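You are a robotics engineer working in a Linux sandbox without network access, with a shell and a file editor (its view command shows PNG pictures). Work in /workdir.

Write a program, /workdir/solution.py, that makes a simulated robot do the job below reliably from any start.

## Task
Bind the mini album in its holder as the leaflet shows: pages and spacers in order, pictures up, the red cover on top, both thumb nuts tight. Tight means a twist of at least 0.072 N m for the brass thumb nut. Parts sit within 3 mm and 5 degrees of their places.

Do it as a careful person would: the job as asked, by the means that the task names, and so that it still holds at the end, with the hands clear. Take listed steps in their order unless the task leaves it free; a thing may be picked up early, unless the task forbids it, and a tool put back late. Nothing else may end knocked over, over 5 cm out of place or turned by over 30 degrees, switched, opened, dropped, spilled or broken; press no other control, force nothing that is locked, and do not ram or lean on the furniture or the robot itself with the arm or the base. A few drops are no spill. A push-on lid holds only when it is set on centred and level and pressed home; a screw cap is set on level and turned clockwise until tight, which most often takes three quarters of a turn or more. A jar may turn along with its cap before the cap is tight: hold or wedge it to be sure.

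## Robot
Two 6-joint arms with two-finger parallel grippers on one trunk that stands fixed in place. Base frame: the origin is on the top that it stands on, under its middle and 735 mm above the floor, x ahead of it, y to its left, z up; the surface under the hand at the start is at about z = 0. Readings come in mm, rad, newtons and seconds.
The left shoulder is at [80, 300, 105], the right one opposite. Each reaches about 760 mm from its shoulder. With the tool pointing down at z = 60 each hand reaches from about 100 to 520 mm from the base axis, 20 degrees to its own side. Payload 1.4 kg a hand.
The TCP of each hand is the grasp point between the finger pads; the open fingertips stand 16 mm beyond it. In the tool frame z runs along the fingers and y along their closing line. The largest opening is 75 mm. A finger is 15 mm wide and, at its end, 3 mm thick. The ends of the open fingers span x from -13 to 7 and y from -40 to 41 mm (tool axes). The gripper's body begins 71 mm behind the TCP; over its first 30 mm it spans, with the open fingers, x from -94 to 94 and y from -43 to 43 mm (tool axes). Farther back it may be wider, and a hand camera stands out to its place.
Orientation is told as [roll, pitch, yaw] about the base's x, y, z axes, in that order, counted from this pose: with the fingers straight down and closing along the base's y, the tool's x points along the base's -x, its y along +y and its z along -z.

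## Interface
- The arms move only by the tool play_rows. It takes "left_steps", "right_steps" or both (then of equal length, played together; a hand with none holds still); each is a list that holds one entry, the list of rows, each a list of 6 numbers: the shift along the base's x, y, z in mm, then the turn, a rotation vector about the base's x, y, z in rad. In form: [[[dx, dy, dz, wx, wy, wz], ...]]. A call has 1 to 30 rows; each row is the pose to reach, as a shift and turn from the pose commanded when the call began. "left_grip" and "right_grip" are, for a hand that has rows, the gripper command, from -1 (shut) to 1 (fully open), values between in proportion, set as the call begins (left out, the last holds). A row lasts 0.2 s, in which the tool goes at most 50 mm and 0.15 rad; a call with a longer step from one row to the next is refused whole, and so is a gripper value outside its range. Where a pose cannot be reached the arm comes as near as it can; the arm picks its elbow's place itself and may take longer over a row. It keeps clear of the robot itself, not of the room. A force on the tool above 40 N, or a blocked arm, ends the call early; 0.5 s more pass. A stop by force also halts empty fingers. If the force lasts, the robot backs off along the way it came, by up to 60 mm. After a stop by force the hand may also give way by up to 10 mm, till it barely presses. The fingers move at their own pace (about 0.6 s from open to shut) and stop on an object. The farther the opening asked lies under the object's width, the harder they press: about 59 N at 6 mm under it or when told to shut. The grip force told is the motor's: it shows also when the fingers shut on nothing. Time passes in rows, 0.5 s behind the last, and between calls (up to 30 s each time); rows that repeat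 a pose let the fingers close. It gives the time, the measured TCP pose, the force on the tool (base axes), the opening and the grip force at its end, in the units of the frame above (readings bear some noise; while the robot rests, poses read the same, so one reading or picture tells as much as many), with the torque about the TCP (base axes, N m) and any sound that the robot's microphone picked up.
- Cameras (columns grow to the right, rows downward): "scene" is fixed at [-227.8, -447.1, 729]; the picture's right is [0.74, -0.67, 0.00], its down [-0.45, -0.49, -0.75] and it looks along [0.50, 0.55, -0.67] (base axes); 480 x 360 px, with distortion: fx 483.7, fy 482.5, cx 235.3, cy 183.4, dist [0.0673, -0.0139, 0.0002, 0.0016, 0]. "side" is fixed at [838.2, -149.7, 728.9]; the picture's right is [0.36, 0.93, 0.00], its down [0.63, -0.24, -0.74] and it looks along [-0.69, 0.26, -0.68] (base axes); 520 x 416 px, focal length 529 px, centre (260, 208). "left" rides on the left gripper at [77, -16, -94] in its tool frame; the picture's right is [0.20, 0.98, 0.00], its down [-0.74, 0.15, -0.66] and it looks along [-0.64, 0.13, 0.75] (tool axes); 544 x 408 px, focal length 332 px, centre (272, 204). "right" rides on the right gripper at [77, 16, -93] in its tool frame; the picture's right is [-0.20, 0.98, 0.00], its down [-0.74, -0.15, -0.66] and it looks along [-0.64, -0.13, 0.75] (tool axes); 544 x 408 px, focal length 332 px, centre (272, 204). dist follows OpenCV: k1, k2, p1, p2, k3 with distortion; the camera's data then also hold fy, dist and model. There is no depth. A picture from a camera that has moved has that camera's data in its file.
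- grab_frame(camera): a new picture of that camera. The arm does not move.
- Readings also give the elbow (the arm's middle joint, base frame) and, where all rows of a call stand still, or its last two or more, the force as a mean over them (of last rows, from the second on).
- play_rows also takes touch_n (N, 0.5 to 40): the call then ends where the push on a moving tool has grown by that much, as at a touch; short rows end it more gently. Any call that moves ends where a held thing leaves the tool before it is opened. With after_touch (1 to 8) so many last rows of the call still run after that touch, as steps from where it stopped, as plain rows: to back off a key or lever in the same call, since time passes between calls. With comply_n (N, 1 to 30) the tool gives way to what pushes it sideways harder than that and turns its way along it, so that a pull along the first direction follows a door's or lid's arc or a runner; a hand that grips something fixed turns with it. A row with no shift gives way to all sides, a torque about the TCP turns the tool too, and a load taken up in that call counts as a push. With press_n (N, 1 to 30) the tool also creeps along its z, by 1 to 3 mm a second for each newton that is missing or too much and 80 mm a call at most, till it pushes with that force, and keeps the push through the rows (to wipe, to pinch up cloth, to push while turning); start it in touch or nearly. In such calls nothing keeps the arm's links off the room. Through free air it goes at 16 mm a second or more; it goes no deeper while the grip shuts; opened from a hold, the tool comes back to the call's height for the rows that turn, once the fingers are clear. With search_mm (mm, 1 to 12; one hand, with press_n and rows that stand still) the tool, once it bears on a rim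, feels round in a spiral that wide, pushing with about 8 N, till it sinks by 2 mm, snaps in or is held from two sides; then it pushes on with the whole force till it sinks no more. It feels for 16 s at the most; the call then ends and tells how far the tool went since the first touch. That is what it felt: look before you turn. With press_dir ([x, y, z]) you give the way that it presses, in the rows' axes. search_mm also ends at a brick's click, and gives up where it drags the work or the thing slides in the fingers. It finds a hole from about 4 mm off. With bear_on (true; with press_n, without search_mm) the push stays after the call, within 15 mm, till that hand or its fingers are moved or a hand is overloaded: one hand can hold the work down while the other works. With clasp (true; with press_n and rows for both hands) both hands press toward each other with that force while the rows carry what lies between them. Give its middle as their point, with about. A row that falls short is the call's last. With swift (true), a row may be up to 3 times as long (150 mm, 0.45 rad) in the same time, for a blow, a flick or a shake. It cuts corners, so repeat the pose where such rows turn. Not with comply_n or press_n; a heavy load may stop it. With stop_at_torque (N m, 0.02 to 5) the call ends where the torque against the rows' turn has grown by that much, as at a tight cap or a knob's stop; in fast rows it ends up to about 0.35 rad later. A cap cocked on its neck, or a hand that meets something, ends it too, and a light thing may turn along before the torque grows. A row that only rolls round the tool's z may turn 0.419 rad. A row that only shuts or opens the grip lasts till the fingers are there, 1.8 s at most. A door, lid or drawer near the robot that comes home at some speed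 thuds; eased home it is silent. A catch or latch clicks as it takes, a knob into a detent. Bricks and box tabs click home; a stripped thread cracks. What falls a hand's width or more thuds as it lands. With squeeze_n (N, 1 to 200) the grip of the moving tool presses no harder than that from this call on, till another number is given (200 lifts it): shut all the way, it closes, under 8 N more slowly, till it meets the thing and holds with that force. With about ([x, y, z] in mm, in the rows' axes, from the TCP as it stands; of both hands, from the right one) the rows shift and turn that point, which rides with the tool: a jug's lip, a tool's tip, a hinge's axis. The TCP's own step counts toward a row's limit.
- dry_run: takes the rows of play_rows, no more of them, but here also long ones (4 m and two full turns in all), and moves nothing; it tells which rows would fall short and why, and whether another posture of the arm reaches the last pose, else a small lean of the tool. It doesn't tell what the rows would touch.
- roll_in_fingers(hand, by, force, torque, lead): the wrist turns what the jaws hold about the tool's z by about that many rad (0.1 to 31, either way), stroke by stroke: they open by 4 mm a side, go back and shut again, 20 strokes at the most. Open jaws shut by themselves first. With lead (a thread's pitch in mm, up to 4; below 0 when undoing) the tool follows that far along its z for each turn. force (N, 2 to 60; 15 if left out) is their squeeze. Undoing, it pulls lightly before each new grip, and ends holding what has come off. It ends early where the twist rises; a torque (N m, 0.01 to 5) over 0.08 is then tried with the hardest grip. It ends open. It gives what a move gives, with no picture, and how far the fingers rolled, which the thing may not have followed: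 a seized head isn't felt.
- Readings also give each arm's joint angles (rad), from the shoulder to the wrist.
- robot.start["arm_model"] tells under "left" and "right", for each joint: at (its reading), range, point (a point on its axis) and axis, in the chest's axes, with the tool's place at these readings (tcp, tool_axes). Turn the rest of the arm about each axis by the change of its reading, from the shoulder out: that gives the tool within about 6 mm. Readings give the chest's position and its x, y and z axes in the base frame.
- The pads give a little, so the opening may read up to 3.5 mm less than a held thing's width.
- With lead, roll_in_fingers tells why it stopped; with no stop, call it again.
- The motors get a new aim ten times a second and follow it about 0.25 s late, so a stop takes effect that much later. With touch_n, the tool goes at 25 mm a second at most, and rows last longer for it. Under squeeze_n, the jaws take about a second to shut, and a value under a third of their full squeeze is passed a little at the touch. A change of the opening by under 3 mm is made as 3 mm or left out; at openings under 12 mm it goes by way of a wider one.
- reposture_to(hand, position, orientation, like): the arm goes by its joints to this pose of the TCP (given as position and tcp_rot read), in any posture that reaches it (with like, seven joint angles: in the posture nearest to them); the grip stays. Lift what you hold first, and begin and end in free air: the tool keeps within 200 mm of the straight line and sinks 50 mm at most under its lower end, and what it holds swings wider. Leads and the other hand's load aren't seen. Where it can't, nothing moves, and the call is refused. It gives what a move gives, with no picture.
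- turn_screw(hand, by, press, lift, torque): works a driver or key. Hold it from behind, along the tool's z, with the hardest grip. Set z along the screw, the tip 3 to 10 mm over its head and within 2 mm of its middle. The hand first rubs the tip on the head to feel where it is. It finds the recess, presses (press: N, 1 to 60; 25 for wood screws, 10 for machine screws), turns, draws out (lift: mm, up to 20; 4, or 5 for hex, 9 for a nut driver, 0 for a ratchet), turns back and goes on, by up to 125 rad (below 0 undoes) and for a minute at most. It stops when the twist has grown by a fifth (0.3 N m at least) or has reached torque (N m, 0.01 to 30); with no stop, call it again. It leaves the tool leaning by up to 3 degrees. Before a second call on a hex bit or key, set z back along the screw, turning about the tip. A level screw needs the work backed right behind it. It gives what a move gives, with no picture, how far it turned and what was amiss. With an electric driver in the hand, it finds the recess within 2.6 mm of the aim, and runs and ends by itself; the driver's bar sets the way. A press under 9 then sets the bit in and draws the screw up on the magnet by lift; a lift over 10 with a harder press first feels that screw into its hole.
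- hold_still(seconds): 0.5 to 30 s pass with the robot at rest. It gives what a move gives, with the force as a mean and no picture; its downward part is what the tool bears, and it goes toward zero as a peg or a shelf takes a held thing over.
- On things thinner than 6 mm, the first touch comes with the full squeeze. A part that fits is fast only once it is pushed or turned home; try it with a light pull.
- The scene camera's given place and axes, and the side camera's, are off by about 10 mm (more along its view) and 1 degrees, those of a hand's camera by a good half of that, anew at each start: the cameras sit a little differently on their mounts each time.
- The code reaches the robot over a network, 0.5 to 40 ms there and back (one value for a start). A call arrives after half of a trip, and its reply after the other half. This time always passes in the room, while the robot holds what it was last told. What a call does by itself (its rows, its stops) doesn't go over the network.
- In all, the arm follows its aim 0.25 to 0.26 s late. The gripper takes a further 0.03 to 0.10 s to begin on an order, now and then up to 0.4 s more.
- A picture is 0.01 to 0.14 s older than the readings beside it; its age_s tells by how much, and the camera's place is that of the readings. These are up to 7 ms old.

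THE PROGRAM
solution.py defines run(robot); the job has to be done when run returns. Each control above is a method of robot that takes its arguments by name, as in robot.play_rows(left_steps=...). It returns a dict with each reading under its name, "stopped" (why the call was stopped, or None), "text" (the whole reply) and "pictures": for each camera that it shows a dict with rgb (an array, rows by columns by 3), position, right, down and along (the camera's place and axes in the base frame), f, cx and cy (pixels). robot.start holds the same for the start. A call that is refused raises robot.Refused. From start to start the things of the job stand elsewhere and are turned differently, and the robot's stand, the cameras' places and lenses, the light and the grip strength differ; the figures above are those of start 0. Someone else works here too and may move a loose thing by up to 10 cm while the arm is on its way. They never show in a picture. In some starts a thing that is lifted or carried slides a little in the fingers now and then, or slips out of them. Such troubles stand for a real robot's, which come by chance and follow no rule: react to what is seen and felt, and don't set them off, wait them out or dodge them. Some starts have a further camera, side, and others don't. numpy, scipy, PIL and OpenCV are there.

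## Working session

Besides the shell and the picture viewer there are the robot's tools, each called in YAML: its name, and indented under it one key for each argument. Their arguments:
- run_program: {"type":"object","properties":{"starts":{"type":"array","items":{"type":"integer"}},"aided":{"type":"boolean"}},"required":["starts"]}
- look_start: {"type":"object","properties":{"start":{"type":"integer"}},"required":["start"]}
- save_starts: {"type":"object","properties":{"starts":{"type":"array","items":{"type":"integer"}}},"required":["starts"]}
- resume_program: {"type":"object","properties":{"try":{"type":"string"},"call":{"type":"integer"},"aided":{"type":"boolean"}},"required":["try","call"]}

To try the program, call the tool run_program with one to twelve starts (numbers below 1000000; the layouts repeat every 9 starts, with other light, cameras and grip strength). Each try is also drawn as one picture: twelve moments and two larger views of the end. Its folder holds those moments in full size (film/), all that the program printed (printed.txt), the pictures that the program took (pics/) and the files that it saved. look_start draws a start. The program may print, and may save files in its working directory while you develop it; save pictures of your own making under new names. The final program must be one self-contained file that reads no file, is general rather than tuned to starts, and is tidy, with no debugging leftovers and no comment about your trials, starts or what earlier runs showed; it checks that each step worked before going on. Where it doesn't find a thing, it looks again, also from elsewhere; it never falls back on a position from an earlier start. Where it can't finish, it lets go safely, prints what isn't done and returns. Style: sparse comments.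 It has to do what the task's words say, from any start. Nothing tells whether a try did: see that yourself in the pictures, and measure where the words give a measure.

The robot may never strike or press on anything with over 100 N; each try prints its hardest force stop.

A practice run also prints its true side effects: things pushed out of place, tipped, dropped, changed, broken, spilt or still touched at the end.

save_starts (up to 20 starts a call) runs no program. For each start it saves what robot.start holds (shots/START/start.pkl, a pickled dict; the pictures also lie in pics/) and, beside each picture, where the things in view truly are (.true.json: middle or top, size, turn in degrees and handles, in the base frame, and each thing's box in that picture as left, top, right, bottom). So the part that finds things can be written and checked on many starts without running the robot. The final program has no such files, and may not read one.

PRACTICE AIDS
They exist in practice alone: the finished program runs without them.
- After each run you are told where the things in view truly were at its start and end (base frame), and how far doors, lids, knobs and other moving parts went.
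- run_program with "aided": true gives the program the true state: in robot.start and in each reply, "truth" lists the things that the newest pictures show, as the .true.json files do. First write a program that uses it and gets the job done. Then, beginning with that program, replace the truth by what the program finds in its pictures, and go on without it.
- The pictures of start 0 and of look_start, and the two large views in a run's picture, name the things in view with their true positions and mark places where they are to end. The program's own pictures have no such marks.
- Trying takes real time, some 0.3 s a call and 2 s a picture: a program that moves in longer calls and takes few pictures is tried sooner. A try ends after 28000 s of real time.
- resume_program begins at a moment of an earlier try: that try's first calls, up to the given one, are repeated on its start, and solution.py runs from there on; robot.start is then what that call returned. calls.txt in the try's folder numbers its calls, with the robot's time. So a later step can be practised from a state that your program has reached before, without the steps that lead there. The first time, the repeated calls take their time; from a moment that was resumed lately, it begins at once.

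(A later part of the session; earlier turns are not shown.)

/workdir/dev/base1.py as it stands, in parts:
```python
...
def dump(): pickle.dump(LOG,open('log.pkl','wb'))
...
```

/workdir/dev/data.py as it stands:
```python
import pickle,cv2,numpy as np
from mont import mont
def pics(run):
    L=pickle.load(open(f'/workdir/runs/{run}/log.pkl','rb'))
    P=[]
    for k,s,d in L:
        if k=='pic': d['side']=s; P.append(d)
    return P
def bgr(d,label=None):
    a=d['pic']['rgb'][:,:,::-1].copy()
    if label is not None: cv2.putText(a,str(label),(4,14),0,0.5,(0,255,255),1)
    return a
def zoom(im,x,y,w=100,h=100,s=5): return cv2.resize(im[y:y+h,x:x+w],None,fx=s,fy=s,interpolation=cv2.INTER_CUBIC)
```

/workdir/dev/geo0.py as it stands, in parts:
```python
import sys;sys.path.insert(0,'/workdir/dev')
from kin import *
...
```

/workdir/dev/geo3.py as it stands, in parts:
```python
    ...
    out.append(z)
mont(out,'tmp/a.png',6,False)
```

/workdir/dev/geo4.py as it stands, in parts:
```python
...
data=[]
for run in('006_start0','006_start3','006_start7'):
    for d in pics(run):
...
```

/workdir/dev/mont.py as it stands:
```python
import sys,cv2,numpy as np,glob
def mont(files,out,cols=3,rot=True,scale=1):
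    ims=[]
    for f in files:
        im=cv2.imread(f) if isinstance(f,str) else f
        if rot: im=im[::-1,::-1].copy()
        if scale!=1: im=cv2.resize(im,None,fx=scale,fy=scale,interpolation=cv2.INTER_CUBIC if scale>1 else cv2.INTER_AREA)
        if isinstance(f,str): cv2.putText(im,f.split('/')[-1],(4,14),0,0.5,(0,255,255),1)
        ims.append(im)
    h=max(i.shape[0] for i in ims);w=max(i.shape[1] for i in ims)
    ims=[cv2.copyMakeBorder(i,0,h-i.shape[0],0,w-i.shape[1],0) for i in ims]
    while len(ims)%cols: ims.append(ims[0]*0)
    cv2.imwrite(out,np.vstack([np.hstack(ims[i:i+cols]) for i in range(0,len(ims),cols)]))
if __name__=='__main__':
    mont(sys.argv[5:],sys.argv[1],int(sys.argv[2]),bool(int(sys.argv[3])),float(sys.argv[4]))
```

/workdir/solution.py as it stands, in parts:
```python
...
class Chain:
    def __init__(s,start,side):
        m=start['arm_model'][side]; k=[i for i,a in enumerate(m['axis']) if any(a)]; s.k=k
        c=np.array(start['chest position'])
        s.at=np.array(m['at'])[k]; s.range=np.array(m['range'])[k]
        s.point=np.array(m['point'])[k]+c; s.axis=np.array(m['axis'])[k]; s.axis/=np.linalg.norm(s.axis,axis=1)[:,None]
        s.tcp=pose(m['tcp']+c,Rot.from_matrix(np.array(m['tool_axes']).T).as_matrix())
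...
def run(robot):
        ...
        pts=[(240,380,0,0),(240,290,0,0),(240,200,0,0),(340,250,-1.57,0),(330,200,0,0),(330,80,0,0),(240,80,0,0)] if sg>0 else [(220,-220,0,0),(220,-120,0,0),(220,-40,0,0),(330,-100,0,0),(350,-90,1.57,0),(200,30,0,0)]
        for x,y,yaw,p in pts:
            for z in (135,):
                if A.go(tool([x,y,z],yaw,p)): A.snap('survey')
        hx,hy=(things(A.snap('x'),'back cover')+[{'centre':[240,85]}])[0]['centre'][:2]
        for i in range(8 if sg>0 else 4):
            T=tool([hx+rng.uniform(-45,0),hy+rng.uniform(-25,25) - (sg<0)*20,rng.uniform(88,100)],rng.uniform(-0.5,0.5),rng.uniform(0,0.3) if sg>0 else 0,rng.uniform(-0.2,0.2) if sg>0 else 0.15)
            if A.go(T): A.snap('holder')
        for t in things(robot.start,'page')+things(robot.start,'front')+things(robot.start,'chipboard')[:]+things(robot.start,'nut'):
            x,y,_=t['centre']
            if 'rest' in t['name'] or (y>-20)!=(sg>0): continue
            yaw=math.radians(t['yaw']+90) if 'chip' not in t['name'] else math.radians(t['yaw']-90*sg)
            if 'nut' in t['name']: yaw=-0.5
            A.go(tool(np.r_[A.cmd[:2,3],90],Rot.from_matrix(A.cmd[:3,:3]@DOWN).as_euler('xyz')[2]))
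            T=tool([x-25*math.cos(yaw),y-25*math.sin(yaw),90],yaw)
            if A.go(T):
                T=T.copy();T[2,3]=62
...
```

```bash
cd /workdir
mkdir -p src; cat > src/a_geometry.py <<'E'
"""Binds the post-bound mini album: pages and spacers onto the posts, then both thumb nuts.

Lengths are in mm, poses are 4x4 matrices. A part's frame lies in the middle of its top
face, with x along its length and y toward its hinge edge.
"""
import math

import cv2
import numpy as np
from scipy.spatial.transform import Rotation

DOWN = np.diag([-1.0, 1.0, -1.0])


def turn(w):
    return cv2.Rodrigues(np.asarray(w, float))[0]


def pose(p=(0, 0, 0), R=np.eye(3)):
    T = np.eye(4)
    T[:3, :3], T[:3, 3] = R, p
    return T


def flat(x, y, z, yaw=0.0):
    return pose((x, y, z), turn((0, 0, yaw)))


def tool(p, yaw=0.0, pitch=0.0, roll=0.0):
    return pose(p, Rotation.from_euler("xyz", [roll, pitch, yaw]).as_matrix() @ DOWN)


def inv(T):
    return pose(-T[:3, :3].T @ T[:3, 3], T[:3, :3].T)


def apply(T, points):
    return np.asarray(points, float) @ T[:3, :3].T + T[:3, 3]


def diff(A, B):
    """The shift and turn, in base axes, that take pose B to pose A."""
    return np.r_[A[:3, 3] - B[:3, 3], Rotation.from_matrix(A[:3, :3] @ B[:3, :3].T).as_rotvec()]


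def moved(T, d):
    return pose(T[:3, 3] + d[:3], turn(d[3:]) @ T[:3, :3])


def raised(T, dz):
    return pose((0, 0, dz)) @ T


def yaw_of(T):
    return math.atan2(-T[0, 1], T[1, 1])


def tilt_of(T):
    return math.acos(min(1.0, T[2, 2]))


def wrap(angle):
    return (angle + math.pi) % (2 * math.pi) - math.pi


def norm(v):
    return float(np.linalg.norm(v))


class Chain:
    """Kinematics of one arm."""

    def __init__(self, start, side):
        model, chest = start["arm_model"][side], np.array(start["chest position"])
        self.used = [i for i, axis in enumerate(model["axis"]) if any(axis)]
        self.zero, self.range, self.point, self.axis = (
            np.array(model[key], float)[self.used] for key in ("at", "range", "point", "axis"))
        self.point += chest
        self.axis /= np.linalg.norm(self.axis, axis=1)[:, None]
        self.tcp = pose(model["tcp"] + chest, Rotation.from_matrix(np.array(model["tool_axes"]).T).as_matrix())

    def forward(self, q):
        """The tool's pose, its Jacobian and the joints' places."""
        T, points, axes = np.eye(4), [], []
        for axis, point, angle in zip(self.axis, self.point, q - self.zero):
            points.append(apply(T, point))
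            axes.append(T[:3, :3] @ axis)
            R = turn(axis * angle)
            T = T @ pose(point - R @ point, R)
        T, points, axes = T @ self.tcp, np.array(points), np.array(axes)
        return T, np.c_[np.cross(axes, T[:3, 3] - points), axes].T, points

    def inverse(self, T, q):
        """Joint angles near q for the pose T, and how far they stay from their ends (below 0: no way)."""
        scale = np.array([1, 1, 1, 200, 200, 200.0])
        for _ in range(60):
            now, J, _ = self.forward(q)
            error, J = diff(T, now) * scale, J * scale[:, None]
            if norm(error) < 0.005:
                return q, float(np.minimum(q - self.range[:, 0], self.range[:, 1] - q).min())
            step = np.linalg.solve(J.T @ J + 4 * np.eye(6), J.T @ error)
            q = q + step * min(1.0, 0.3 / np.abs(step).max())
        return q, -1.0
E
cat > src/b_models.py <<'E'


# ---------------------------------------------------------------- shapes of the things
# An outline is an array of edge samples: point (3), direction (3), is-a-dark-line, curve number.

THICK, HALF_LENGTH = 3.0, 60.0
HOLE_X, HOLE_Y, HOLE_R = 40.0, 21.0, 3.15
HOLDER_Z, POST_HEIGHT, POST_R = 17.0, 40.0, 2.4
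REST_Z = 12.0
NUT_R, NUT_HEIGHT, BORE_R = 8.8, 11.0, 2.6
TIP_Z = 16.0
FINGER_FRONT = np.array([[6, 2.88, 14.5], [5.84, 4.09, 8], [5.7, 5.67, 0], [5.62, 7.55, -10], [5.59, 10.02, -16],
                         [5.49, 13.53, -24], [5.2, 18.9, -36], [7, 29, -56]])
FINGER_BACK = np.array([[6, 0, 16], [-5.45, 0, 16], [-9.03, 0, 12], [-14.55, 0, 6], [-19.41, 0, 0], [-31.1, 0, -16]])


def line(a, b, dark=0, step=2.0):
    a, b = np.array(a, float), np.array(b, float)
    n = max(2, int(norm(b - a) / step))
    points = a + (np.arange(n)[:, None] + 0.5) / n * (b - a)
    return np.c_[points, np.tile((b - a) / norm(b - a), (n, 1)), np.full(n, dark)]


def ring(x, y, z, r, n=20):
    t = np.arange(n) * 2 * math.pi / n
    return np.c_[x + r * np.cos(t), y + r * np.sin(t), np.full(n, z), -np.sin(t), np.cos(t), np.zeros((n, 2))]


def outline(curves):
    return np.vstack([np.c_[curve, np.full(len(curve), i)] for i, curve in enumerate(curves)])


def box(a, b, z0, z1, x=0.0, y=0.0):
    return np.array([[x + i * a, y + j * b, z] for i in (-1, 1) for j in (-1, 1) for z in (z0, z1)])


def sides(a, b, eye):
    """Each side of a rectangle, with how far the eye stands outside it."""
    return [((a, -b), (a, b), eye[0] - a), ((a, b), (-a, b), eye[1] - b),
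            ((-a, b), (-a, -b), -eye[0] - a), ((-a, -b), (a, -b), -eye[1] - b)]


def cylinder_sides(x, y, r, z0, z1, eye, step=2.0):
    toward = (eye[:2] - (x, y)) / max(norm(eye[:2] - (x, y)), 1.01 * r)
    c = r / max(norm(eye[:2] - (x, y)), 1.01 * r)
    feet = [(x, y) + r * (c * toward + s * math.sqrt(1 - c * c) * toward[::-1] * (1, -1)) for s in (-1, 1)]
    return [line((*foot, z0), (*foot, z1), step=step) for foot in feet]


class Sheet:
    """A page, the cover or a spacer."""

    def __init__(self, name, colour, half_width=29.0):
        self.name, self.colour, self.half = name, colour, half_width
        self.is_page = half_width > 10
        self.width, self.height = 2 * half_width, THICK
        self.hole_y = HOLE_Y if self.is_page else 0.0
        self.holes = np.array([[-HOLE_X, self.hole_y, 0], [HOLE_X, self.hole_y, 0]])
        self.hull = box(HALF_LENGTH, half_width, -THICK, 0)
        self.patch = np.array([[x, self.hole_y + y, 0] for y in (-4, 0, 4) for x in (-54, -49, *range(-30, 31, 5), 49, 54)])
        self.yaws = np.radians(np.arange(0, 360 if self.is_page else 180, 3))

    def edges(self, eye):
        curves = []
        for p, q, outside in sides(HALF_LENGTH, self.half, eye):
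            face = THICK * max(outside, 0) / eye[2]
            levels = (0,) if face == 0 else (-THICK,) if face < 1.2 else (0, -THICK)
            curves.append(np.vstack([line((*p, z), (*q, z), step=2.0 if norm(np.subtract(p, q)) > 20 else 1.0)[1:-1]
                                     for z in levels]))
        curves += [ring(*hole, HOLE_R) for hole in self.holes]
        if self.is_page:
            curves.append(line((-58, 13, 0), (58, 13, 0), dark=1))
        return outline(curves)


class Holder:
    """The holder with the back cover and its posts; its frame lies on the back cover."""
    name, colour = "holder", "red"
    patch = np.array([[x, y, 0] for y in (15, 17) for x in range(-56, -42, 2)]
                     + [[x, y, 0] for y in (15, 17) for x in range(-10, 30, 3)], float)
    yaws = np.radians(np.arange(0, 360, 3))
    posts = np.array([[-HOLE_X, HOLE_Y, POST_HEIGHT], [HOLE_X, HOLE_Y, POST_HEIGHT]])

    def __init__(self):
        self.stack = 0.0

    def edges(self, eye):
        curves = []
        for p, q, outside in sides(76.3, 45.17, eye):
            z = -HOLDER_Z if outside > 0 else -1.75
            curves.append(line((*p, z), (*q, z))[1:-1])
        curves += [ring(x, y, 0.18, 3.59) for x in (-68.8, 68.8) for y in (-37.75, 37.75)]
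        if self.stack == 0:
            corners = [(-55.9, -26, 0), (55.9, -26, 0), (55.9, 12.2, 0), (-55.9, 12.2, 0)]
            curves += [line(corners[i - 1], corners[i]) for i in range(4)]
        return outline(curves)


class Nut:
    name, colour = "thumb nut", "brass"
    is_page, width, height = False, 18.0, NUT_HEIGHT
    hull = np.vstack([ring(0, 0, z, 9.2, 12)[:, :3] for z in (0, -NUT_HEIGHT)])
    patch = ring(0, 0, 0, 5.8, 12)[:, :3]
    yaws = np.zeros(1)

    def edges(self, eye):
        foot = ring(0, 0, -NUT_HEIGHT, NUT_R, 40)
        foot = foot[foot[:, :2] @ eye[:2] > NUT_R ** 2 + 0.2 * NUT_R * norm(eye[:2])]
        return outline([ring(0, 0, 0, NUT_R, 40), ring(0, 0, 0, BORE_R), foot,
                        *cylinder_sides(0, 0, NUT_R, -NUT_HEIGHT + 1, -1, eye, 1.0)])


class Fingers:
    """The open fingers in the tool's frame."""

    def __init__(self, gap):
        self.gap = gap

    def placed(self, points, side):
        return points * (1, side, 1) + (0, side * self.gap / 2, 0)

    def edges(self, eye=None):
        curves = []
        for side in (-1, 1):
            for path in (FINGER_FRONT[:6], FINGER_BACK):
                path = self.placed(path, side)
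                curves.append(np.vstack([line(a, b, step=1.0) for a, b in zip(path, path[1:])]))
        return outline(curves)

    def hulls(self):
        slices = [np.array([[x, y, z], [x, 0, z], [back, 0, z], [back, 0.8 * y, z]]) for x, y, z, back in (
            (6, 2.6, 16, -5.5), (5.7, 5.7, 0, -19.5), (5.6, 7.6, -10, -27), (5.5, 13.6, -24, -38),
            (5.5, 19.5, -36, -50), (8, 31, -58, -75))]
        return [self.placed(np.vstack(pair), side) for side in (-1, 1) for pair in zip(slices, slices[1:])]
E
cat > src/c_vision.py <<'E'


# ---------------------------------------------------------------- vision

# Each colour: hue and its tolerance in degrees, least and greatest saturation.
COLOURS = {"blue": (213, 16, 0.35, 1.0), "yellow": (49, 12, 0.42, 1.0), "pink": (328, 24, 0.14, 0.56),
           "green": (102, 24, 0.33, 1.0), "red": (354, 13, 0.52, 1.0), "white": (0, 999, 0.0, 0.2),
           "brown": (29, 12, 0.28, 0.78), "brass": (41, 12, 0.5, 1.0)}


def sample(image, uv):
    uv = np.clip(uv, -1e4, 1e4).astype(np.float32)
    grid = uv if uv.ndim == 3 else uv[None]
    values = cv2.remap(image, grid[..., 0], grid[..., 1], cv2.INTER_LINEAR)
    return values if uv.ndim == 3 else values[0]


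def likeness(rgb, colour):
    hue, spread, low, high = COLOURS[colour]
    hsv = cv2.cvtColor(np.atleast_3d(rgb).reshape(-1, 1, 3).astype(np.float32), cv2.COLOR_RGB2HSV)[:, 0]
    off = np.abs((hsv[:, 0] - hue + 180) % 360 - 180)
    margin = np.minimum((spread - off) / 6, np.minimum(hsv[:, 1] - low + (low == 0), high - hsv[:, 1] + (high == 1)) / 0.08)
    return np.clip(0.5 + margin, 0, 1).reshape(rgb.shape[:-1]).astype(np.float32)


class Fit:
    """A thing's pose T as found in one picture, with how well it is known and how well the edges agree."""

    def __init__(self, T, information, good, seen, curve):
        self.T, self.information, self.curve = T, information, curve
        self.good, self.seen = good, seen
        self.visible = float(seen.mean())
        self.support = float(good.sum() / max(seen.sum(), 1))

    def support_of(self, *curves):
        chosen = np.isin(self.curve, curves)
        return float(self.good[chosen].sum() / max(self.seen[chosen].sum(), 0.3 * chosen.sum(), 1))


class Shot:
    """A picture, the pose T of the camera that took it, and the pixels that are known to be blocked."""

    def __init__(self, picture, T):
        self.image = picture["rgb"].astype(np.float32)
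        self.f, self.centre = picture["f"], np.array([picture["cx"], picture["cy"]]) - 0.5
        self.T = T
        self.free = np.zeros(self.image.shape[:2], np.uint8)
        self.free[3:-3, 3:-3] = 1
        pixels = self.image[:240:4, ::4].reshape(-1, 3) + 1
        grey = pixels[(pixels.min(1) > 0.72 * pixels.max(1)) & (pixels.min(1) > 70) & (pixels.max(1) < 250)]
        self.balance = np.median(grey.mean(1, keepdims=True) / grey, axis=0) if len(grey) > 200 else np.ones(3)

    def project(self, T, points):
        X = apply(inv(self.T) @ T, points)
        return X[..., :2] / np.maximum(X[..., 2:], 1.0) * self.f + self.centre

    def ray_to(self, uv, z):
        ray = np.c_[(np.atleast_2d(uv) - self.centre) / self.f, np.ones(len(np.atleast_2d(uv)))] @ self.T[:3, :3].T
        return self.T[:3, 3] + ray * ((z - self.T[2, 3]) / np.minimum(ray[:, 2:], -1e-3))

    def without(self, T, hulls, margin=2):
        """The same picture with what lies behind these convex bodies left out."""
        shot = object.__new__(Shot)
        shot.__dict__.update(self.__dict__, free=self.free.copy())
        for hull in hulls:
            corners = cv2.convexHull(np.clip(self.project(T, hull), -3000, 3000).round().astype(np.int32))
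            cv2.fillConvexPoly(shot.free, corners, 0)
            cv2.polylines(shot.free, [corners], True, 0, 2 * margin + 1)
        return shot

    def sees(self, T, points):
        return sample(self.free.astype(np.float32), self.project(T, points)) > 0.99

    def colour_match(self, thing, T):
        seen = self.sees(T, thing.patch)
        rgb = sample(self.image, self.project(T, thing.patch))[seen] * self.balance
        return float(likeness(rgb, thing.colour).mean()) if seen.sum() > 3 else 0.0

    def trace(self, T, edges, reach):
        """For each edge sample: its normal in the picture, how far off the picture's edge lies, its contrast."""
        uv = self.project(T, edges[:, :3])
        along = self.project(T, edges[:, :3] + 0.1 * edges[:, 3:6]) - uv
        along /= np.linalg.norm(along, axis=1)[:, None] + 1e-9
        normal = along[:, ::-1] * (1, -1)
        offsets = np.arange(-reach - 2, reach + 2.01, 0.5)
        across = uv[:, None] + offsets[None, :, None] * normal[:, None]
        profile = sum(sample(self.image, across + k * along[:, None]) for k in (-1, 0, 1)) / 3
        grey = profile.mean(2)
        step = np.linalg.norm(profile[:, 5:-1] + profile[:, 4:-2] - profile[:, 2:-4] - profile[:, 1:-5], axis=2) / 3
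        valley = np.maximum((grey[:, 6:] + grey[:, :-6]) / 2 - grey[:, 3:-3] - np.abs(grey[:, 6:] - grey[:, :-6]) / 4, 0)
        response, offsets = np.where(edges[:, 6:7] > 0, valley, step), offsets[3:-3]
        left, middle, right = response[:, :-2], response[:, 1:-1], response[:, 2:]
        merit = np.sqrt(middle) * np.exp(-(offsets[1:-1] / reach) ** 2) * ((middle >= left) & (middle > right))
        rows, best = np.arange(len(uv)), merit.argmax(1)
        left, middle, right = left[rows, best], middle[rows, best], right[rows, best]
        offset = offsets[best + 1] + 0.25 * np.clip((right - left) / np.maximum(2 * middle - left - right, 1e-6), -1, 1)
        contrast = middle / (grey[rows, best + 4] + 30) * (merit[rows, best] > 0)
        seen = sample(self.free.astype(np.float32), uv) > 0.99
        return uv, normal, offset, contrast * seen, seen

    def fit(self, thing, T, spread, reaches=(6, 4, 3, 2, 1.5, 1.5), expected=None):
        """Pulls the thing's outline onto the picture's edges. spread: how far (own axes) it may be from expected."""
        prior, expected = np.diag(1 / np.square(spread)), T if expected is None else expected
        for reach in reaches:
            edges = thing.edges(apply(inv(T), self.T[:3, 3]))
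            uv, normal, offset, contrast, seen = self.trace(T, edges, reach)
            J = np.stack([((self.project(T @ moved(np.eye(4), d * 1e-4), edges[:, :3]) - uv) * normal).sum(1) * 1e4
                          for d in np.eye(6)], axis=1)
            away, step = diff(inv(T) @ expected, np.eye(4)), np.zeros(6)
            for scale in np.array([1.0, 0.6, 0.4, 0.3, 0.3]) * reach:
                weight = np.clip(contrast / 0.1 - 0.25, 0, 1) / (1 + ((offset - J @ step) / scale) ** 2) ** 2 / (0.6 * reach) ** 2
                information = J.T @ (J * weight[:, None])
                step = np.linalg.solve(information + prior, J.T @ (weight * offset) + prior @ away)
            T = T @ moved(np.eye(4), step)
        good = seen & (contrast > 0.04) & (np.abs(offset - J @ step) < 0.9)
        return Fit(T, information, good, seen, edges[:, 7])

    def search(self, thing, plane, half, yaws, count, cell=1.5):
        """The likeliest poses of a thing that lies in the xy plane of a frame, up to half from its origin."""
        edges = thing.edges(np.array([0, 0, 1e4]))
        edges = edges[edges[:, 2] > -2]
        size = int(np.linalg.norm(edges[:, :2], axis=1).max() / cell) + 4
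        n = int(half / cell) + size
        fine = (np.arange(4 * n + 2) - 2 * n - 0.5) * cell / 2
        uv = self.project(plane, np.stack([*np.meshgrid(fine, fine), np.zeros((len(fine),) * 2)], axis=2))
        free = cv2.erode(sample(self.free, uv), np.ones((3, 3), np.uint8))
        view = sample(self.image, uv)
        log = cv2.GaussianBlur(np.log(view + 30), (0, 0), 0.8)
        gx, gy = cv2.Sobel(log, cv2.CV_32F, 1, 0), cv2.Sobel(log, cv2.CV_32F, 0, 1)
        power = np.sqrt((gx * gx + gy * gy).sum(2))
        gain = free / (power * power + 0.25)
        layers = np.dstack([(gx * gx - gy * gy).sum(2) * gain, 2 * (gx * gy).sum(2) * gain,
                            likeness(view * self.balance, thing.colour) * free]).astype(np.float32)
        layers = cv2.GaussianBlur(cv2.resize(layers, (2 * n + 1,) * 2, interpolation=cv2.INTER_AREA), (0, 0), 0.8)
        scores = []
        for yaw in yaws:
            R, template = turn((0, 0, yaw)), np.zeros((2 * size + 1, 2 * size + 1, 3), np.float32)
            cells = np.round(edges[:, :3] @ R.T / cell).astype(int) + size
            angle = 2 * (np.arctan2(edges[:, 4], edges[:, 3]) + yaw)
            np.add.at(template, (cells[:, 1], cells[:, 0]), -np.c_[np.cos(angle), np.sin(angle), 0 * angle] / len(edges))
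            cells = np.round(thing.patch @ R.T / cell).astype(int) + size
            np.add.at(template, (cells[:, 1], cells[:, 0], 2), (0.1 if thing.colour == "white" else 0.4) / len(cells))
            scores.append(cv2.matchTemplate(layers, template, cv2.TM_CCORR))
        scores, found = np.array(scores), []
        for _ in range(count):
            k, row, col = np.unravel_index(scores.argmax(), scores.shape)
            found.append((float(scores[k, row, col]),
                          plane @ flat((col - n + size) * cell, (row - n + size) * cell, 0, yaws[k])))
            alike = np.abs(wrap(np.asarray(yaws) - yaws[k])) < 0.2
            scores[alike, max(row - 2, 0):row + 3, max(col - 2, 0):col + 3] = -1
        return found
E
cat > dev/lib.py <<'E'
import sys,glob,pickle
sys.path.insert(0,'/workdir/dev')
from data import *
for _f in sorted(glob.glob('/workdir/src/*.py')): exec(compile(open(_f).read(),_f,'exec'))
np.set_printoptions(precision=2,suppress=True,linewidth=170)
def camT(p): return pose(p['position'],Rotation.from_matrix(np.c_[p['right'],p['down'],p['along']]).as_matrix())
def draw(shot,items,s=1):
    im=shot.image[:,:,::-1].copy();im[shot.free==0]=im[shot.free==0]*0.7+(40,0,40)
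    im=cv2.resize(im.clip(0,255).astype(np.uint8),None,fx=s,fy=s,interpolation=cv2.INTER_CUBIC)
    for thing,T in items:
        f=T if isinstance(T,Fit) else None;T=f.T if f else T
        e=thing.edges(apply(inv(T),shot.T[:3,3]));uv=(shot.project(T,e[:,:3])+.5)*s-.5
        for i,u in enumerate(uv):
            c=(0,255,0) if f is None or len(f.good)!=len(uv) or f.good[i] else (0,0,255) if f.seen[i] else (255,128,0)
            x,y=np.round(u).astype(int)
            if 0<=x<im.shape[1] and 0<=y<im.shape[0]: im[y:y+1+(s>1),x:x+1+(s>1)]=c
    return im
E
cat > dev/t_mount.py <<'E'
from lib import *
def find_mount(pictures,X,gap):
    shot=Shot(dict(pictures[0],rgb=np.mean([p['rgb'] for p in pictures],0)),X);F=Fingers(gap);e=F.edges()
    log=cv2.GaussianBlur(np.log(shot.image.mean(2)+10),(0,0),2);g=np.dstack([cv2.Sobel(log,5,1,0),cv2.Sobel(log,5,0,1)])
    uv,normal,*_=shot.trace(np.eye(4),e,2);out=normal*np.where(np.isin(e[:,7],(0,3)),-1,1)[:,None]
    r=np.arange(-16,16.1,2);D=np.stack(np.meshgrid(r,r,r),-1).reshape(-1,3)
    sc=(sample(g,shot.project(np.eye(4),e[None,:,:3]+D[:,None]))*out).sum(2);sc=np.tanh(sc).mean(1)
    f=shot.fit(F,pose(D[sc.argmax()]),[20,20,20,.012,.012,.012],expected=np.eye(4))
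    return inv(f.T)@X,f,shot,sc.max(),sc.min()
if __name__=='__main__':
  out=[]
  for run in('006_start0','006_start3','006_start7'):
    P=pics(run)
    for side in('left','right'):
      for sel in (slice(0,3),slice(3,6)):
        S=[d for d in P if d['side']==side and d['tag']=='survey'][sel]
        X=inv(S[0]['T'])@camT(S[0]['pic']);M,f,shot,a,b=find_mount([d['pic'] for d in S],X,75)
        print(run,side,M[:3,3],np.degrees(diff(M,X)[3:]),round(f.support,2),round(a,2),round(b,2),apply(inv(M),[0,0,16]))
      out.append(draw(shot.without(f.T,Fingers(75).hulls()),[(Fingers(75),f)]))
  mont(out,'tmp/a.png',3,False)
E
time python3 dev/t_mount.py
```

```text
006_start0 left [ 79.32 -20.99 -87.34] [-0.05 -0.16  0.3 ] 0.95 0.85 -0.08 [  4.55  -6.52 131.71]
006_start0 left [ 79.43 -20.71 -87.34] [-0.03 -0.24  0.3 ] 0.93 0.76 -0.1 [  4.52  -6.53 131.73]
006_start0 right [ 81.38  23.71 -94.88] [0.18 0.03 0.01] 0.93 0.66 -0.08 [ -6.54  -9.08 139.12]
006_start0 right [ 81.35  23.69 -94.88] [0.18 0.1  0.11] 0.92 0.71 -0.09 [ -6.54  -9.06 139.1 ]
006_start3 left [ 71.96 -23.21 -93.72] [-0.49  0.22  0.25] 0.91 0.76 -0.1 [  7.51 -15.06 132.18]
006_start3 left [ 72.07 -23.12 -93.73] [-0.35  0.25  0.26] 0.91 0.81 -0.09 [  7.51 -15.11 132.22]
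006_start3 right [ 72.43  17.37 -89.97] [-0.38 -0.5   0.11] 0.93 0.76 -0.09 [ -2.98 -14.28 128.7 ]
006_start3 right [ 72.39  17.52 -89.82] [-0.41 -0.47  0.25] 0.94 0.79 -0.13 [ -3.01 -14.21 128.59]
006_start7 left [ 80.93 -18.06 -95.88] [ 0.06 -0.07 -0.19] 0.94 0.81 -0.12 [  1.1  -11.06 138.81]
006_start7 left [ 80.95 -18.13 -95.83] [ 0.02 -0.16 -0.13] 0.91 0.84 -0.12 [  1.13 -11.09 138.79]
006_start7 right [ 67.62  16.18 -84.06] [ 0.57  0.21 -0.06] 0.91 0.71 -0.08 [ -1.42 -12.96 121.15]
006_start7 right [ 67.54  16.15 -84.16] [ 0.49  0.33 -0.03] 0.92 0.76 -0.12 [ -1.44 -12.91 121.18]
real	0m1.708s
user	0m1.412s
sys	0m0.358s
```

View /workdir/tmp/a.png

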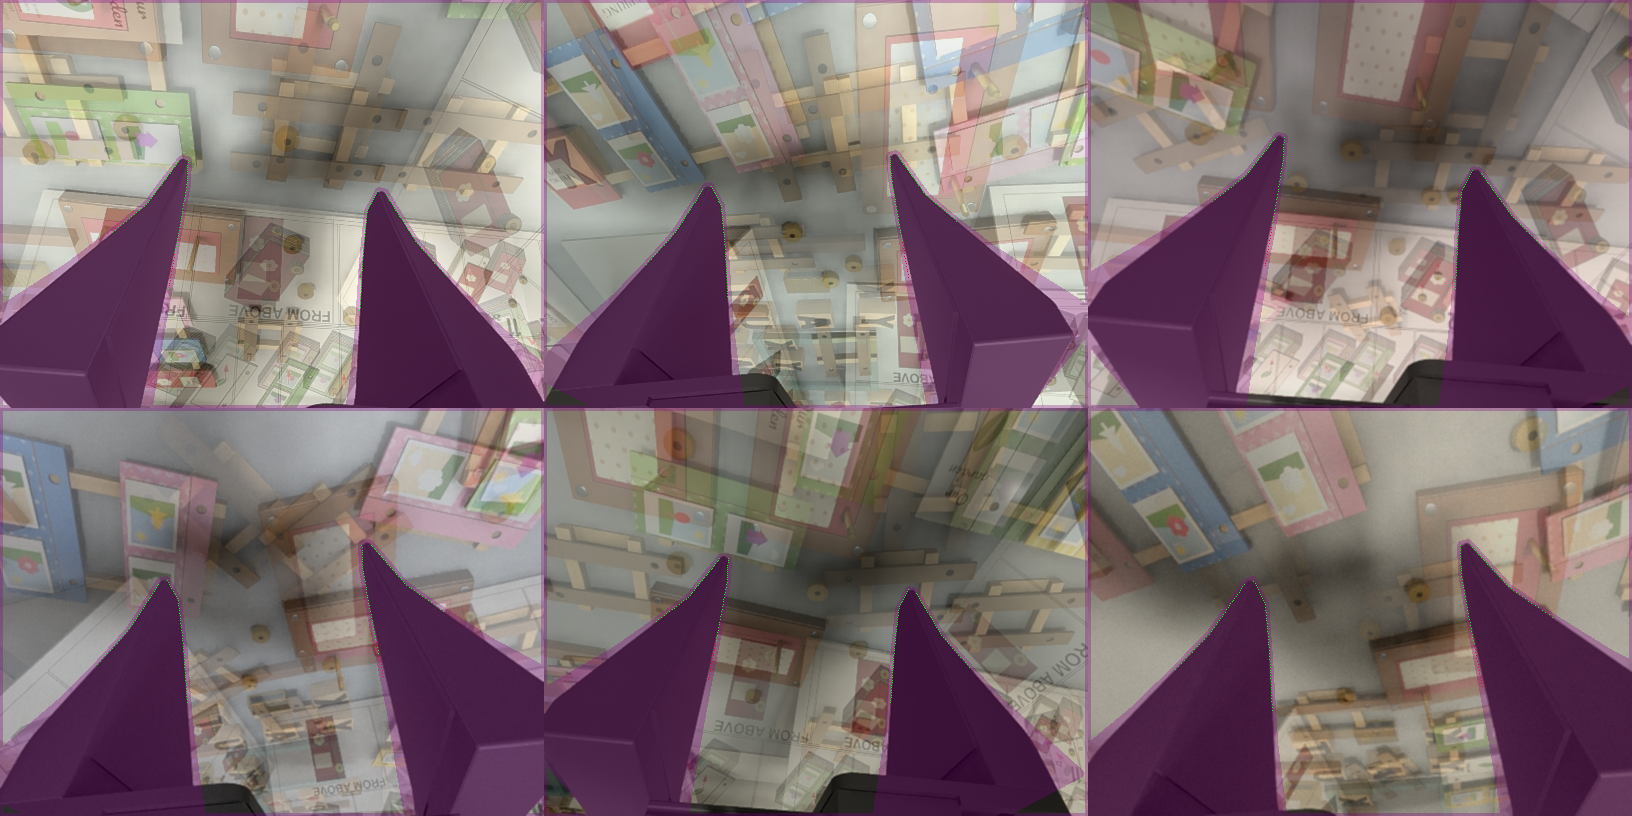

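```bash
cd /workdir; cat > dev/t_all.py <<'E'
from lib import *
from t_mount import find_mount
import time
COL={'blue':'blue','yellow':'yellow','pink':'pink','green':'green','white':'white','front':'red'}
def thing_of(t):
    n=t['name'];x,y,_=t['centre']
    if 'rest' in n: return None,None
    if 'back cover' in n: return Holder(),flat(x,y,17,0)
    if 'chipboard' in n: return Sheet(n,'brown',8),flat(x,y,12,math.radians(t['yaw']+90))
    if 'thumb nut' in n: return Nut(),flat(x,y,11)
    for k,c in COL.items():
        if k in n and ('page' in n or 'cover' in n): return Sheet(n,c),flat(x,y,12,math.radians(t['yaw']+90))
    return None,None
if __name__=='__main__':
  res=[]
  for run in sys.argv[1:]:
    P=pics(run);truth={}
    for d in P:
        for t in d['truth']: truth[(t['name'],tuple(t['centre']))]=t
    for side in('left','right'):
        S=[d for d in P if d['side']==side and d['tag']=='survey']
        X=inv(S[0]['T'])@camT(S[0]['pic']);M=find_mount([d['pic'] for d in S],X,75)[0]
        for i,d in enumerate(P):
            if d['side']!=side or d['tag'] in('finger','other'):continue
            Tt=camT(d['pic'])@inv(X);shot=Shot(d['pic'],Tt@M).without(Tt,Fingers(d['gap']).hulls())
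            for key,t in truth.items():
                th,T=thing_of(t)
                if th is None or isinstance(th,Nut) or norm(T[:3,3]-shot.T[:3,3])>330:continue
                if shot.sees(T,th.edges(np.array([0,0,1e4]))[:,:3]).mean()<0.75:continue
                c=shot.search(th,T,30,np.radians(np.arange(-9,10,3)),4)
                fs=[shot.fit(th,C,[10,10,10,.06,.06,.1]) for s,C in c];f=max(fs,key=lambda f:f.support*f.visible)
                res.append(dict(run=run,i=i,side=side,key=key,T0=T,f=f,shotT=shot.T,M=M,X=X,q=d['q'],score=c[0][0],col=shot.colour_match(th,f.T),Tt=Tt,Tr=d['T']))
  pickle.dump([dict(r,f=r['f'].__dict__) for r in res],open('tmp/all.pkl','wb'))
  import collections
  by=collections.defaultdict(list)
  for r in res: by[r['key'][0]].append((r['f'].support,r['col'],r['score']))
  for k,v in by.items(): print(k,len(v),np.percentile(v,[5,25,50,75],axis=0).T.round(2).tolist())
E
time python3 dev/t_all.py 006_start0 006_start3 006_start7
```

```text
chipboard spacer 70 [[0.77, 0.83, 0.88, 0.93], [1.0, 1.0, 1.0, 1.0], [0.63, 0.71, 0.75, 0.81]]
white title page 8 [[0.82, 0.91, 0.95, 1.0], [1.0, 1.0, 1.0, 1.0], [0.47, 0.53, 0.54, 0.58]]
green album page 21 [[0.49, 0.65, 0.84, 0.92], [0.9, 1.0, 1.0, 1.0], [0.53, 0.7, 0.74, 0.79]]
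album back cover 44 [[0.73, 0.96, 0.97, 0.99], [1.0, 1.0, 1.0, 1.0], [0.43, 0.7, 0.79, 0.84]]
yellow album page 7 [[0.82, 0.89, 0.94, 0.98], [1.0, 1.0, 1.0, 1.0], [0.78, 0.85, 0.91, 0.93]]
album front cover 6 [[0.71, 0.72, 0.74, 0.75], [0.99, 0.99, 1.0, 1.0], [0.71, 0.79, 0.81, 0.82]]
blue album page 10 [[0.6, 0.74, 0.87, 0.93], [0.99, 1.0, 1.0, 1.0], [0.68, 0.7, 0.72, 0.77]]
pink album page 11 [[0.72, 0.83, 0.95, 0.97], [0.93, 0.99, 1.0, 1.0], [0.66, 0.68, 0.7, 0.82]]
real	0m12.992s
user	0m13.008s
sys	0m0.266s
```

```bash
cd /workdir; cat > dev/t_kin.py <<'E'
from lib import *
from scipy.optimize import least_squares
res=pickle.load(open('tmp/all.pkl','rb'))
def gravity(ch,q):
    T,J,P=ch.forward(q);A=J[3:].T
    com=[(P[1]+P[2])/2,(P[2]+P[3])/2,(P[3]+P[4])/2,P[5],apply(T,[-35,0,-90])];m=[1.4,1.0,.45,.4,.8];first=[1,2,3,4,5]
    return np.array([sum(A[j]@np.cross(c-P[j],[0,0,-9.81e-3*mm]) for c,mm,f in zip(com,m,first) if f>=j) for j in range(6)])
for run in sorted(set(r['run'] for r in res)):
  st=pickle.load(open(f'runs/{run}/log.pkl','rb'))[0][2]
  for side in('left','right'):
    ch=Chain(st,side);R=[r for r in res if r['run']==run and r['side']==side and r['f']['good'].sum()/r['f']['seen'].sum()>0.83]
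    for r in R: r['qq']=ch.inverse(r['Tt'],r['q'])[0];r['tau']=gravity(ch,r['qq'])
    keys=sorted(set(r['key'] for r in R))
    def f(x,mode,show=False):
        out=[x[:6]/0.05,x[6:12]/(0.03 if mode>=1 else 1e-6),x[12:15]/(5 if mode>=2 else 1e-4),x[15:18]/0.01,x[18:21]/(5 if mode>=3 else 1e-4),x[21:24]/(.02 if mode>=3 else 1e-6),(x[24:].reshape(-1,3)/[.3,.3,.005]).ravel()];E=[]
        for r in R:
            o=x[24+3*keys.index(r['key']):][:3];W=r['T0']@flat(o[0],o[1],0,o[2])
            cam=moved(np.eye(4),x[18:24])@ch.forward(r['qq']+x[:6]+x[6:12]*r['tau'])[0]@moved(r['M'],x[12:18])
            meas=cam@inv(r['shotT'])@r['f']['T'];e=diff(inv(W)@meas,np.eye(4));E.append(e)
            C=np.linalg.inv(r['f']['information']+1e-9*np.eye(6))*4+np.diag(np.array([.7,.7,.7,.003,.003,.003])**2)
            out.append(np.linalg.solve(np.linalg.cholesky(C),e))
        if show: return np.array(E)
        return np.concatenate(out)
    print(run,side,len(R),'tau range',np.min([r['tau'] for r in R],0),np.max([r['tau'] for r in R],0))
    for mode in range(4):
        s=least_squares(f,np.zeros(24+3*len(keys)),args=(mode,),loss='soft_l1',x_scale=np.r_[[.01]*12,[1]*3,[.01]*3,[1]*3,[.01]*3,[1,1,.01]*len(keys)],max_nfev=15);E=f(s.x,mode,True)
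        print('  ',mode,round(s.cost),'mad',(np.median(np.abs(E),0)*1.48*[1,1,1,57,57,57]).round(2),'off',np.degrees(s.x[:6]).round(1),'flex',np.degrees(s.x[6:12]).round(1),s.x[12:15].round(1),s.x[18:21].round(1),np.degrees(s.x[21:24]).round(1))
print((np.array([r['qq']-r['q'] for r in R])*1000).std(0))
E
time python3 dev/t_kin.py
```

```text
006_start0 left 27 tau range [ 0.    1.99  4.84 -0.42 -0.07 -0.  ] [0.   8.84 5.38 0.08 0.12 0.01]
   0 221 mad [2.1  0.81 1.57 0.47 0.57 0.35] off [-0.1  1.1 -0.9  1.3  0.2 -3.9] flex [-0. -0. -0.  0.  0.  0.] [ 0. -0. -0.] [ 0. -0. -0.] [ 0. -0. -0.]
   1 209 mad [1.82 1.04 1.06 0.69 0.58 0.36] off [-0.1  1.9  2.1  1.6  0.3 -3.9] flex [-0.  -0.1 -0.7  1.2  4.5  0.2] [ 0. -0.  0.] [ 0. -0. -0.] [ 0. -0. -0.]
   2 202 mad [1.88 0.82 1.19 0.62 0.62 0.36] off [-0.2  2.8  2.4  2.3  0.2 -4.3] flex [-0.  -0.1 -0.9  1.2  5.4  0.2] [ 2.3 -0.4  2.2] [ 0. -0. -0.] [ 0. -0. -0.]
   3 135 mad [0.72 0.52 1.01 0.52 0.38 0.32] off [-1.5  1.1  1.9  1.8  0.2 -4.5] flex [ 0.  -0.  -0.4  1.4  0.5  0. ] [2.1 1.2 0.6] [ 4.1 -3.4 -2.9] [ 0.4 -1.1 -1.1]
006_start0 right 21 tau range [ 0.    4.91  5.21  0.02 -0.06 -0.01] [0.   9.99 5.63 0.31 0.12 0.  ]
   0 92 mad [1.05 0.72 1.76 0.44 0.56 0.27] off [-0.6  2.3 -2.   2.8  2.3 -3.9] flex [ 0. -0. -0.  0.  0. -0.] [-0.  0. -0.] [0. 0. 0.] [-0. -0.  0.]
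   1 91 mad [1.25 0.75 2.2  0.58 0.63 0.29] off [-0.5  3.1 -1.   3.1  2.4 -4.2] flex [ 0.  -0.1 -0.3  0.9  0.3 -0. ] [-0.  0. -0.] [0. 0. 0.] [-0. -0.  0.]
   2 87 mad [1.23 0.96 2.07 0.57 0.53 0.24] off [-0.4  2.5 -0.5  2.1  2.5 -3.9] flex [-0.  -0.  -0.2  0.2  0.2 -0. ] [-1.1 -0.2 -4.1] [0. 0. 0.] [-0. -0.  0.]
   3 53 mad [0.72 0.61 1.24 0.61 0.51 0.29] off [-1.9 -0.2 -0.2  2.   2.5 -2.8] flex [-0.   0.1  0.3  0.   0.2 -0. ] [ 0.7 -0.4 -0.8] [2.9 1.  0.5] [-0.3 -1.1  2.8]
006_start3 left 26 tau range [ 0.    2.24  4.85 -0.43 -0.06 -0.  ] [0.   9.3  5.38 0.09 0.12 0.01]
   0 179 mad [1.55 1.05 3.37 0.35 0.7  0.46] off [ 0.7 -0.9  0.8 -1.1  0.5 -0.9] flex [-0.  0.  0.  0. -0.  0.] [ 0. -0. -0.] [-0.  0.  0.] [ 0. -0.  0.]
   1 142 mad [0.74 0.71 1.59 0.48 0.55 0.44] off [ 0.7 -2.   8.7 -1.2  0.4 -0.7] flex [ 0.   0.1 -1.5  3.   0.2  0.1] [ 0. -0. -0.] [-0. -0.  0.] [ 0. -0.  0.]
   2 132 mad [0.91 0.81 1.4  0.53 0.42 0.45] off [ 0.5 -0.8  8.3 -2.   0.2 -1.2] flex [-0.   0.1 -1.3  2.6  0.5  0.2] [ 3.1 -0.7 -4.6] [-0. -0.  0.] [ 0. -0.  0.]
   3 104 mad [0.54 0.58 0.91 0.49 0.43 0.43] off [ 0.3  1.1  2.  -2.3 -0.  -1.9] flex [-0.  -0.  -0.3  1.4 -0.1  0.1] [-0.8  1.1 -2.2] [-3.2 -2.5 -0.4] [ 0.3 -1.2  0.7]
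006_start3 right 17 tau range [ 0.    4.18  5.24  0.04 -0.07 -0.01] [ 0.   10.78  5.6   0.29  0.12  0.  ]
   0 89 mad [1.78 1.16 3.51 0.55 0.56 0.19] off [ 1.7 -1.2  1.5 -2.9  0.6  2.7] flex [-0.  0.  0.  0. -0.  0.] [ 0.  0. -0.] [-0. -0.  0.] [-0. -0. -0.]
   1 80 mad [1.93 1.15 2.98 0.47 0.66 0.13] off [ 1.6 -3.2 -0.2 -3.5  0.4  2.6] flex [-0.   0.2  0.4  0.   0.2  0.1] [ 0.  0. -0.] [-0.  0.  0.] [-0. -0. -0.]
   2 64 mad [1.61 0.77 2.94 0.59 0.46 0.17] off [ 1.5 -1.9 -0.8 -5.1  0.3  2.5] flex [-0.   0.1  0.8 -1.3  3.7  0.1] [ 2.9  1.2 -9.1] [-0.  0. -0.] [-0. -0. -0.]
   3 39 mad [0.9  0.47 0.68 0.46 0.37 0.16] off [ 0.9  1.  -1.4 -3.7 -0.6  1.1] flex [-0.   0.   0.4 -0.1  0.1  0.1] [ 0.2 -0.9 -1.6] [-4.   1.1  0.8] [-0.2 -1.7 -0.8]
006_start7 left 34 tau range [ 0.    3.89  4.86 -0.42 -0.07 -0.  ] [ 0.   10.14  5.38  0.07  0.12  0.01]
   0 115 mad [1.16 1.42 1.74 0.36 0.69 0.36] off [-1.1  1.2 -0.5  1.6 -1.6  1.2] flex [-0. -0.  0.  0. -0.  0.] [0. 0. 0.] [ 0.  0. -0.] [ 0. -0. -0.]
   1 113 mad [1.09 1.53 1.93 0.42 0.63 0.35] off [-1.2  1.2 -1.8  1.6 -1.6  1.3] flex [ 0.  -0.   0.2  0.2 -0.4  0.7] [ 0. -0.  0.] [ 0.  0. -0.] [ 0. -0. -0.]
   2 111 mad [0.9  1.22 1.88 0.38 0.67 0.36] off [-1.2  1.6 -2.2  2.3 -1.7  1.3] flex [-0.  -0.   0.1  0.4 -0.2  0.7] [1.2 0.2 3. ] [0. 0. 0.] [ 0. -0. -0.]
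   3 53 mad [0.36 0.55 1.09 0.5  0.47 0.31] off [-1.   1.3  1.9  1.4 -1.4  2.2] flex [ 0.  -0.  -0.3  1.3  0.7  0.3] [ 1.3  0.7 -0.1] [ 4.8  4.  -2.3] [ 0.3 -1.1 -0.7]
006_start7 right 5 tau range [ 0.    6.26  5.23  0.05 -0.06 -0.01] [ 0.   10.77  5.6   0.29  0.12  0.  ]
   0 24 mad [1.75 1.91 4.13 1.08 1.87 0.31] off [-2.   1.5 -0.9  2.9 -1.6 -2.3] flex [-0. -0. -0. -0. -0.  0.] [-0. -0.  0.] [ 0. -0. -0.] [-0. -0.  0.]
   1 25 mad [1.42 1.86 3.61 1.   1.98 0.35] off [-2.1  0.7  0.   2.6 -1.7 -2.1] flex [ 0.   0.1 -0.1  0.   0.1  0. ] [-0. -0.  0.] [ 0.  0. -0.] [-0.  0.  0.]
   2 26 mad [1.59 1.46 3.21 0.79 1.46 0.34] off [-2.   0.7  0.1  3.  -1.6 -1.8] flex [ 0.   0.1 -0.2 -0.1 -0.1  0. ] [-1.  -1.5 -0.9] [ 0. -0.  0.] [-0. -0.  0.]
   3 10 mad [0.99 0.63 1.23 1.48 1.03 0.19] off [-3.5 -1.1 -0.3  2.3 -2.4 -0.7] flex [ 0.   0.2  0.5 -1.   0.1  0.1] [ 2.7 -0.3  0.3] [ 6.1 -3.3  0.5] [-0.4 -1.3  2.8]
[1.4  3.57 5.78 3.73 0.85 0.96]
real	0m59.258s
user	1m12.416s
sys	0m0.061s
```

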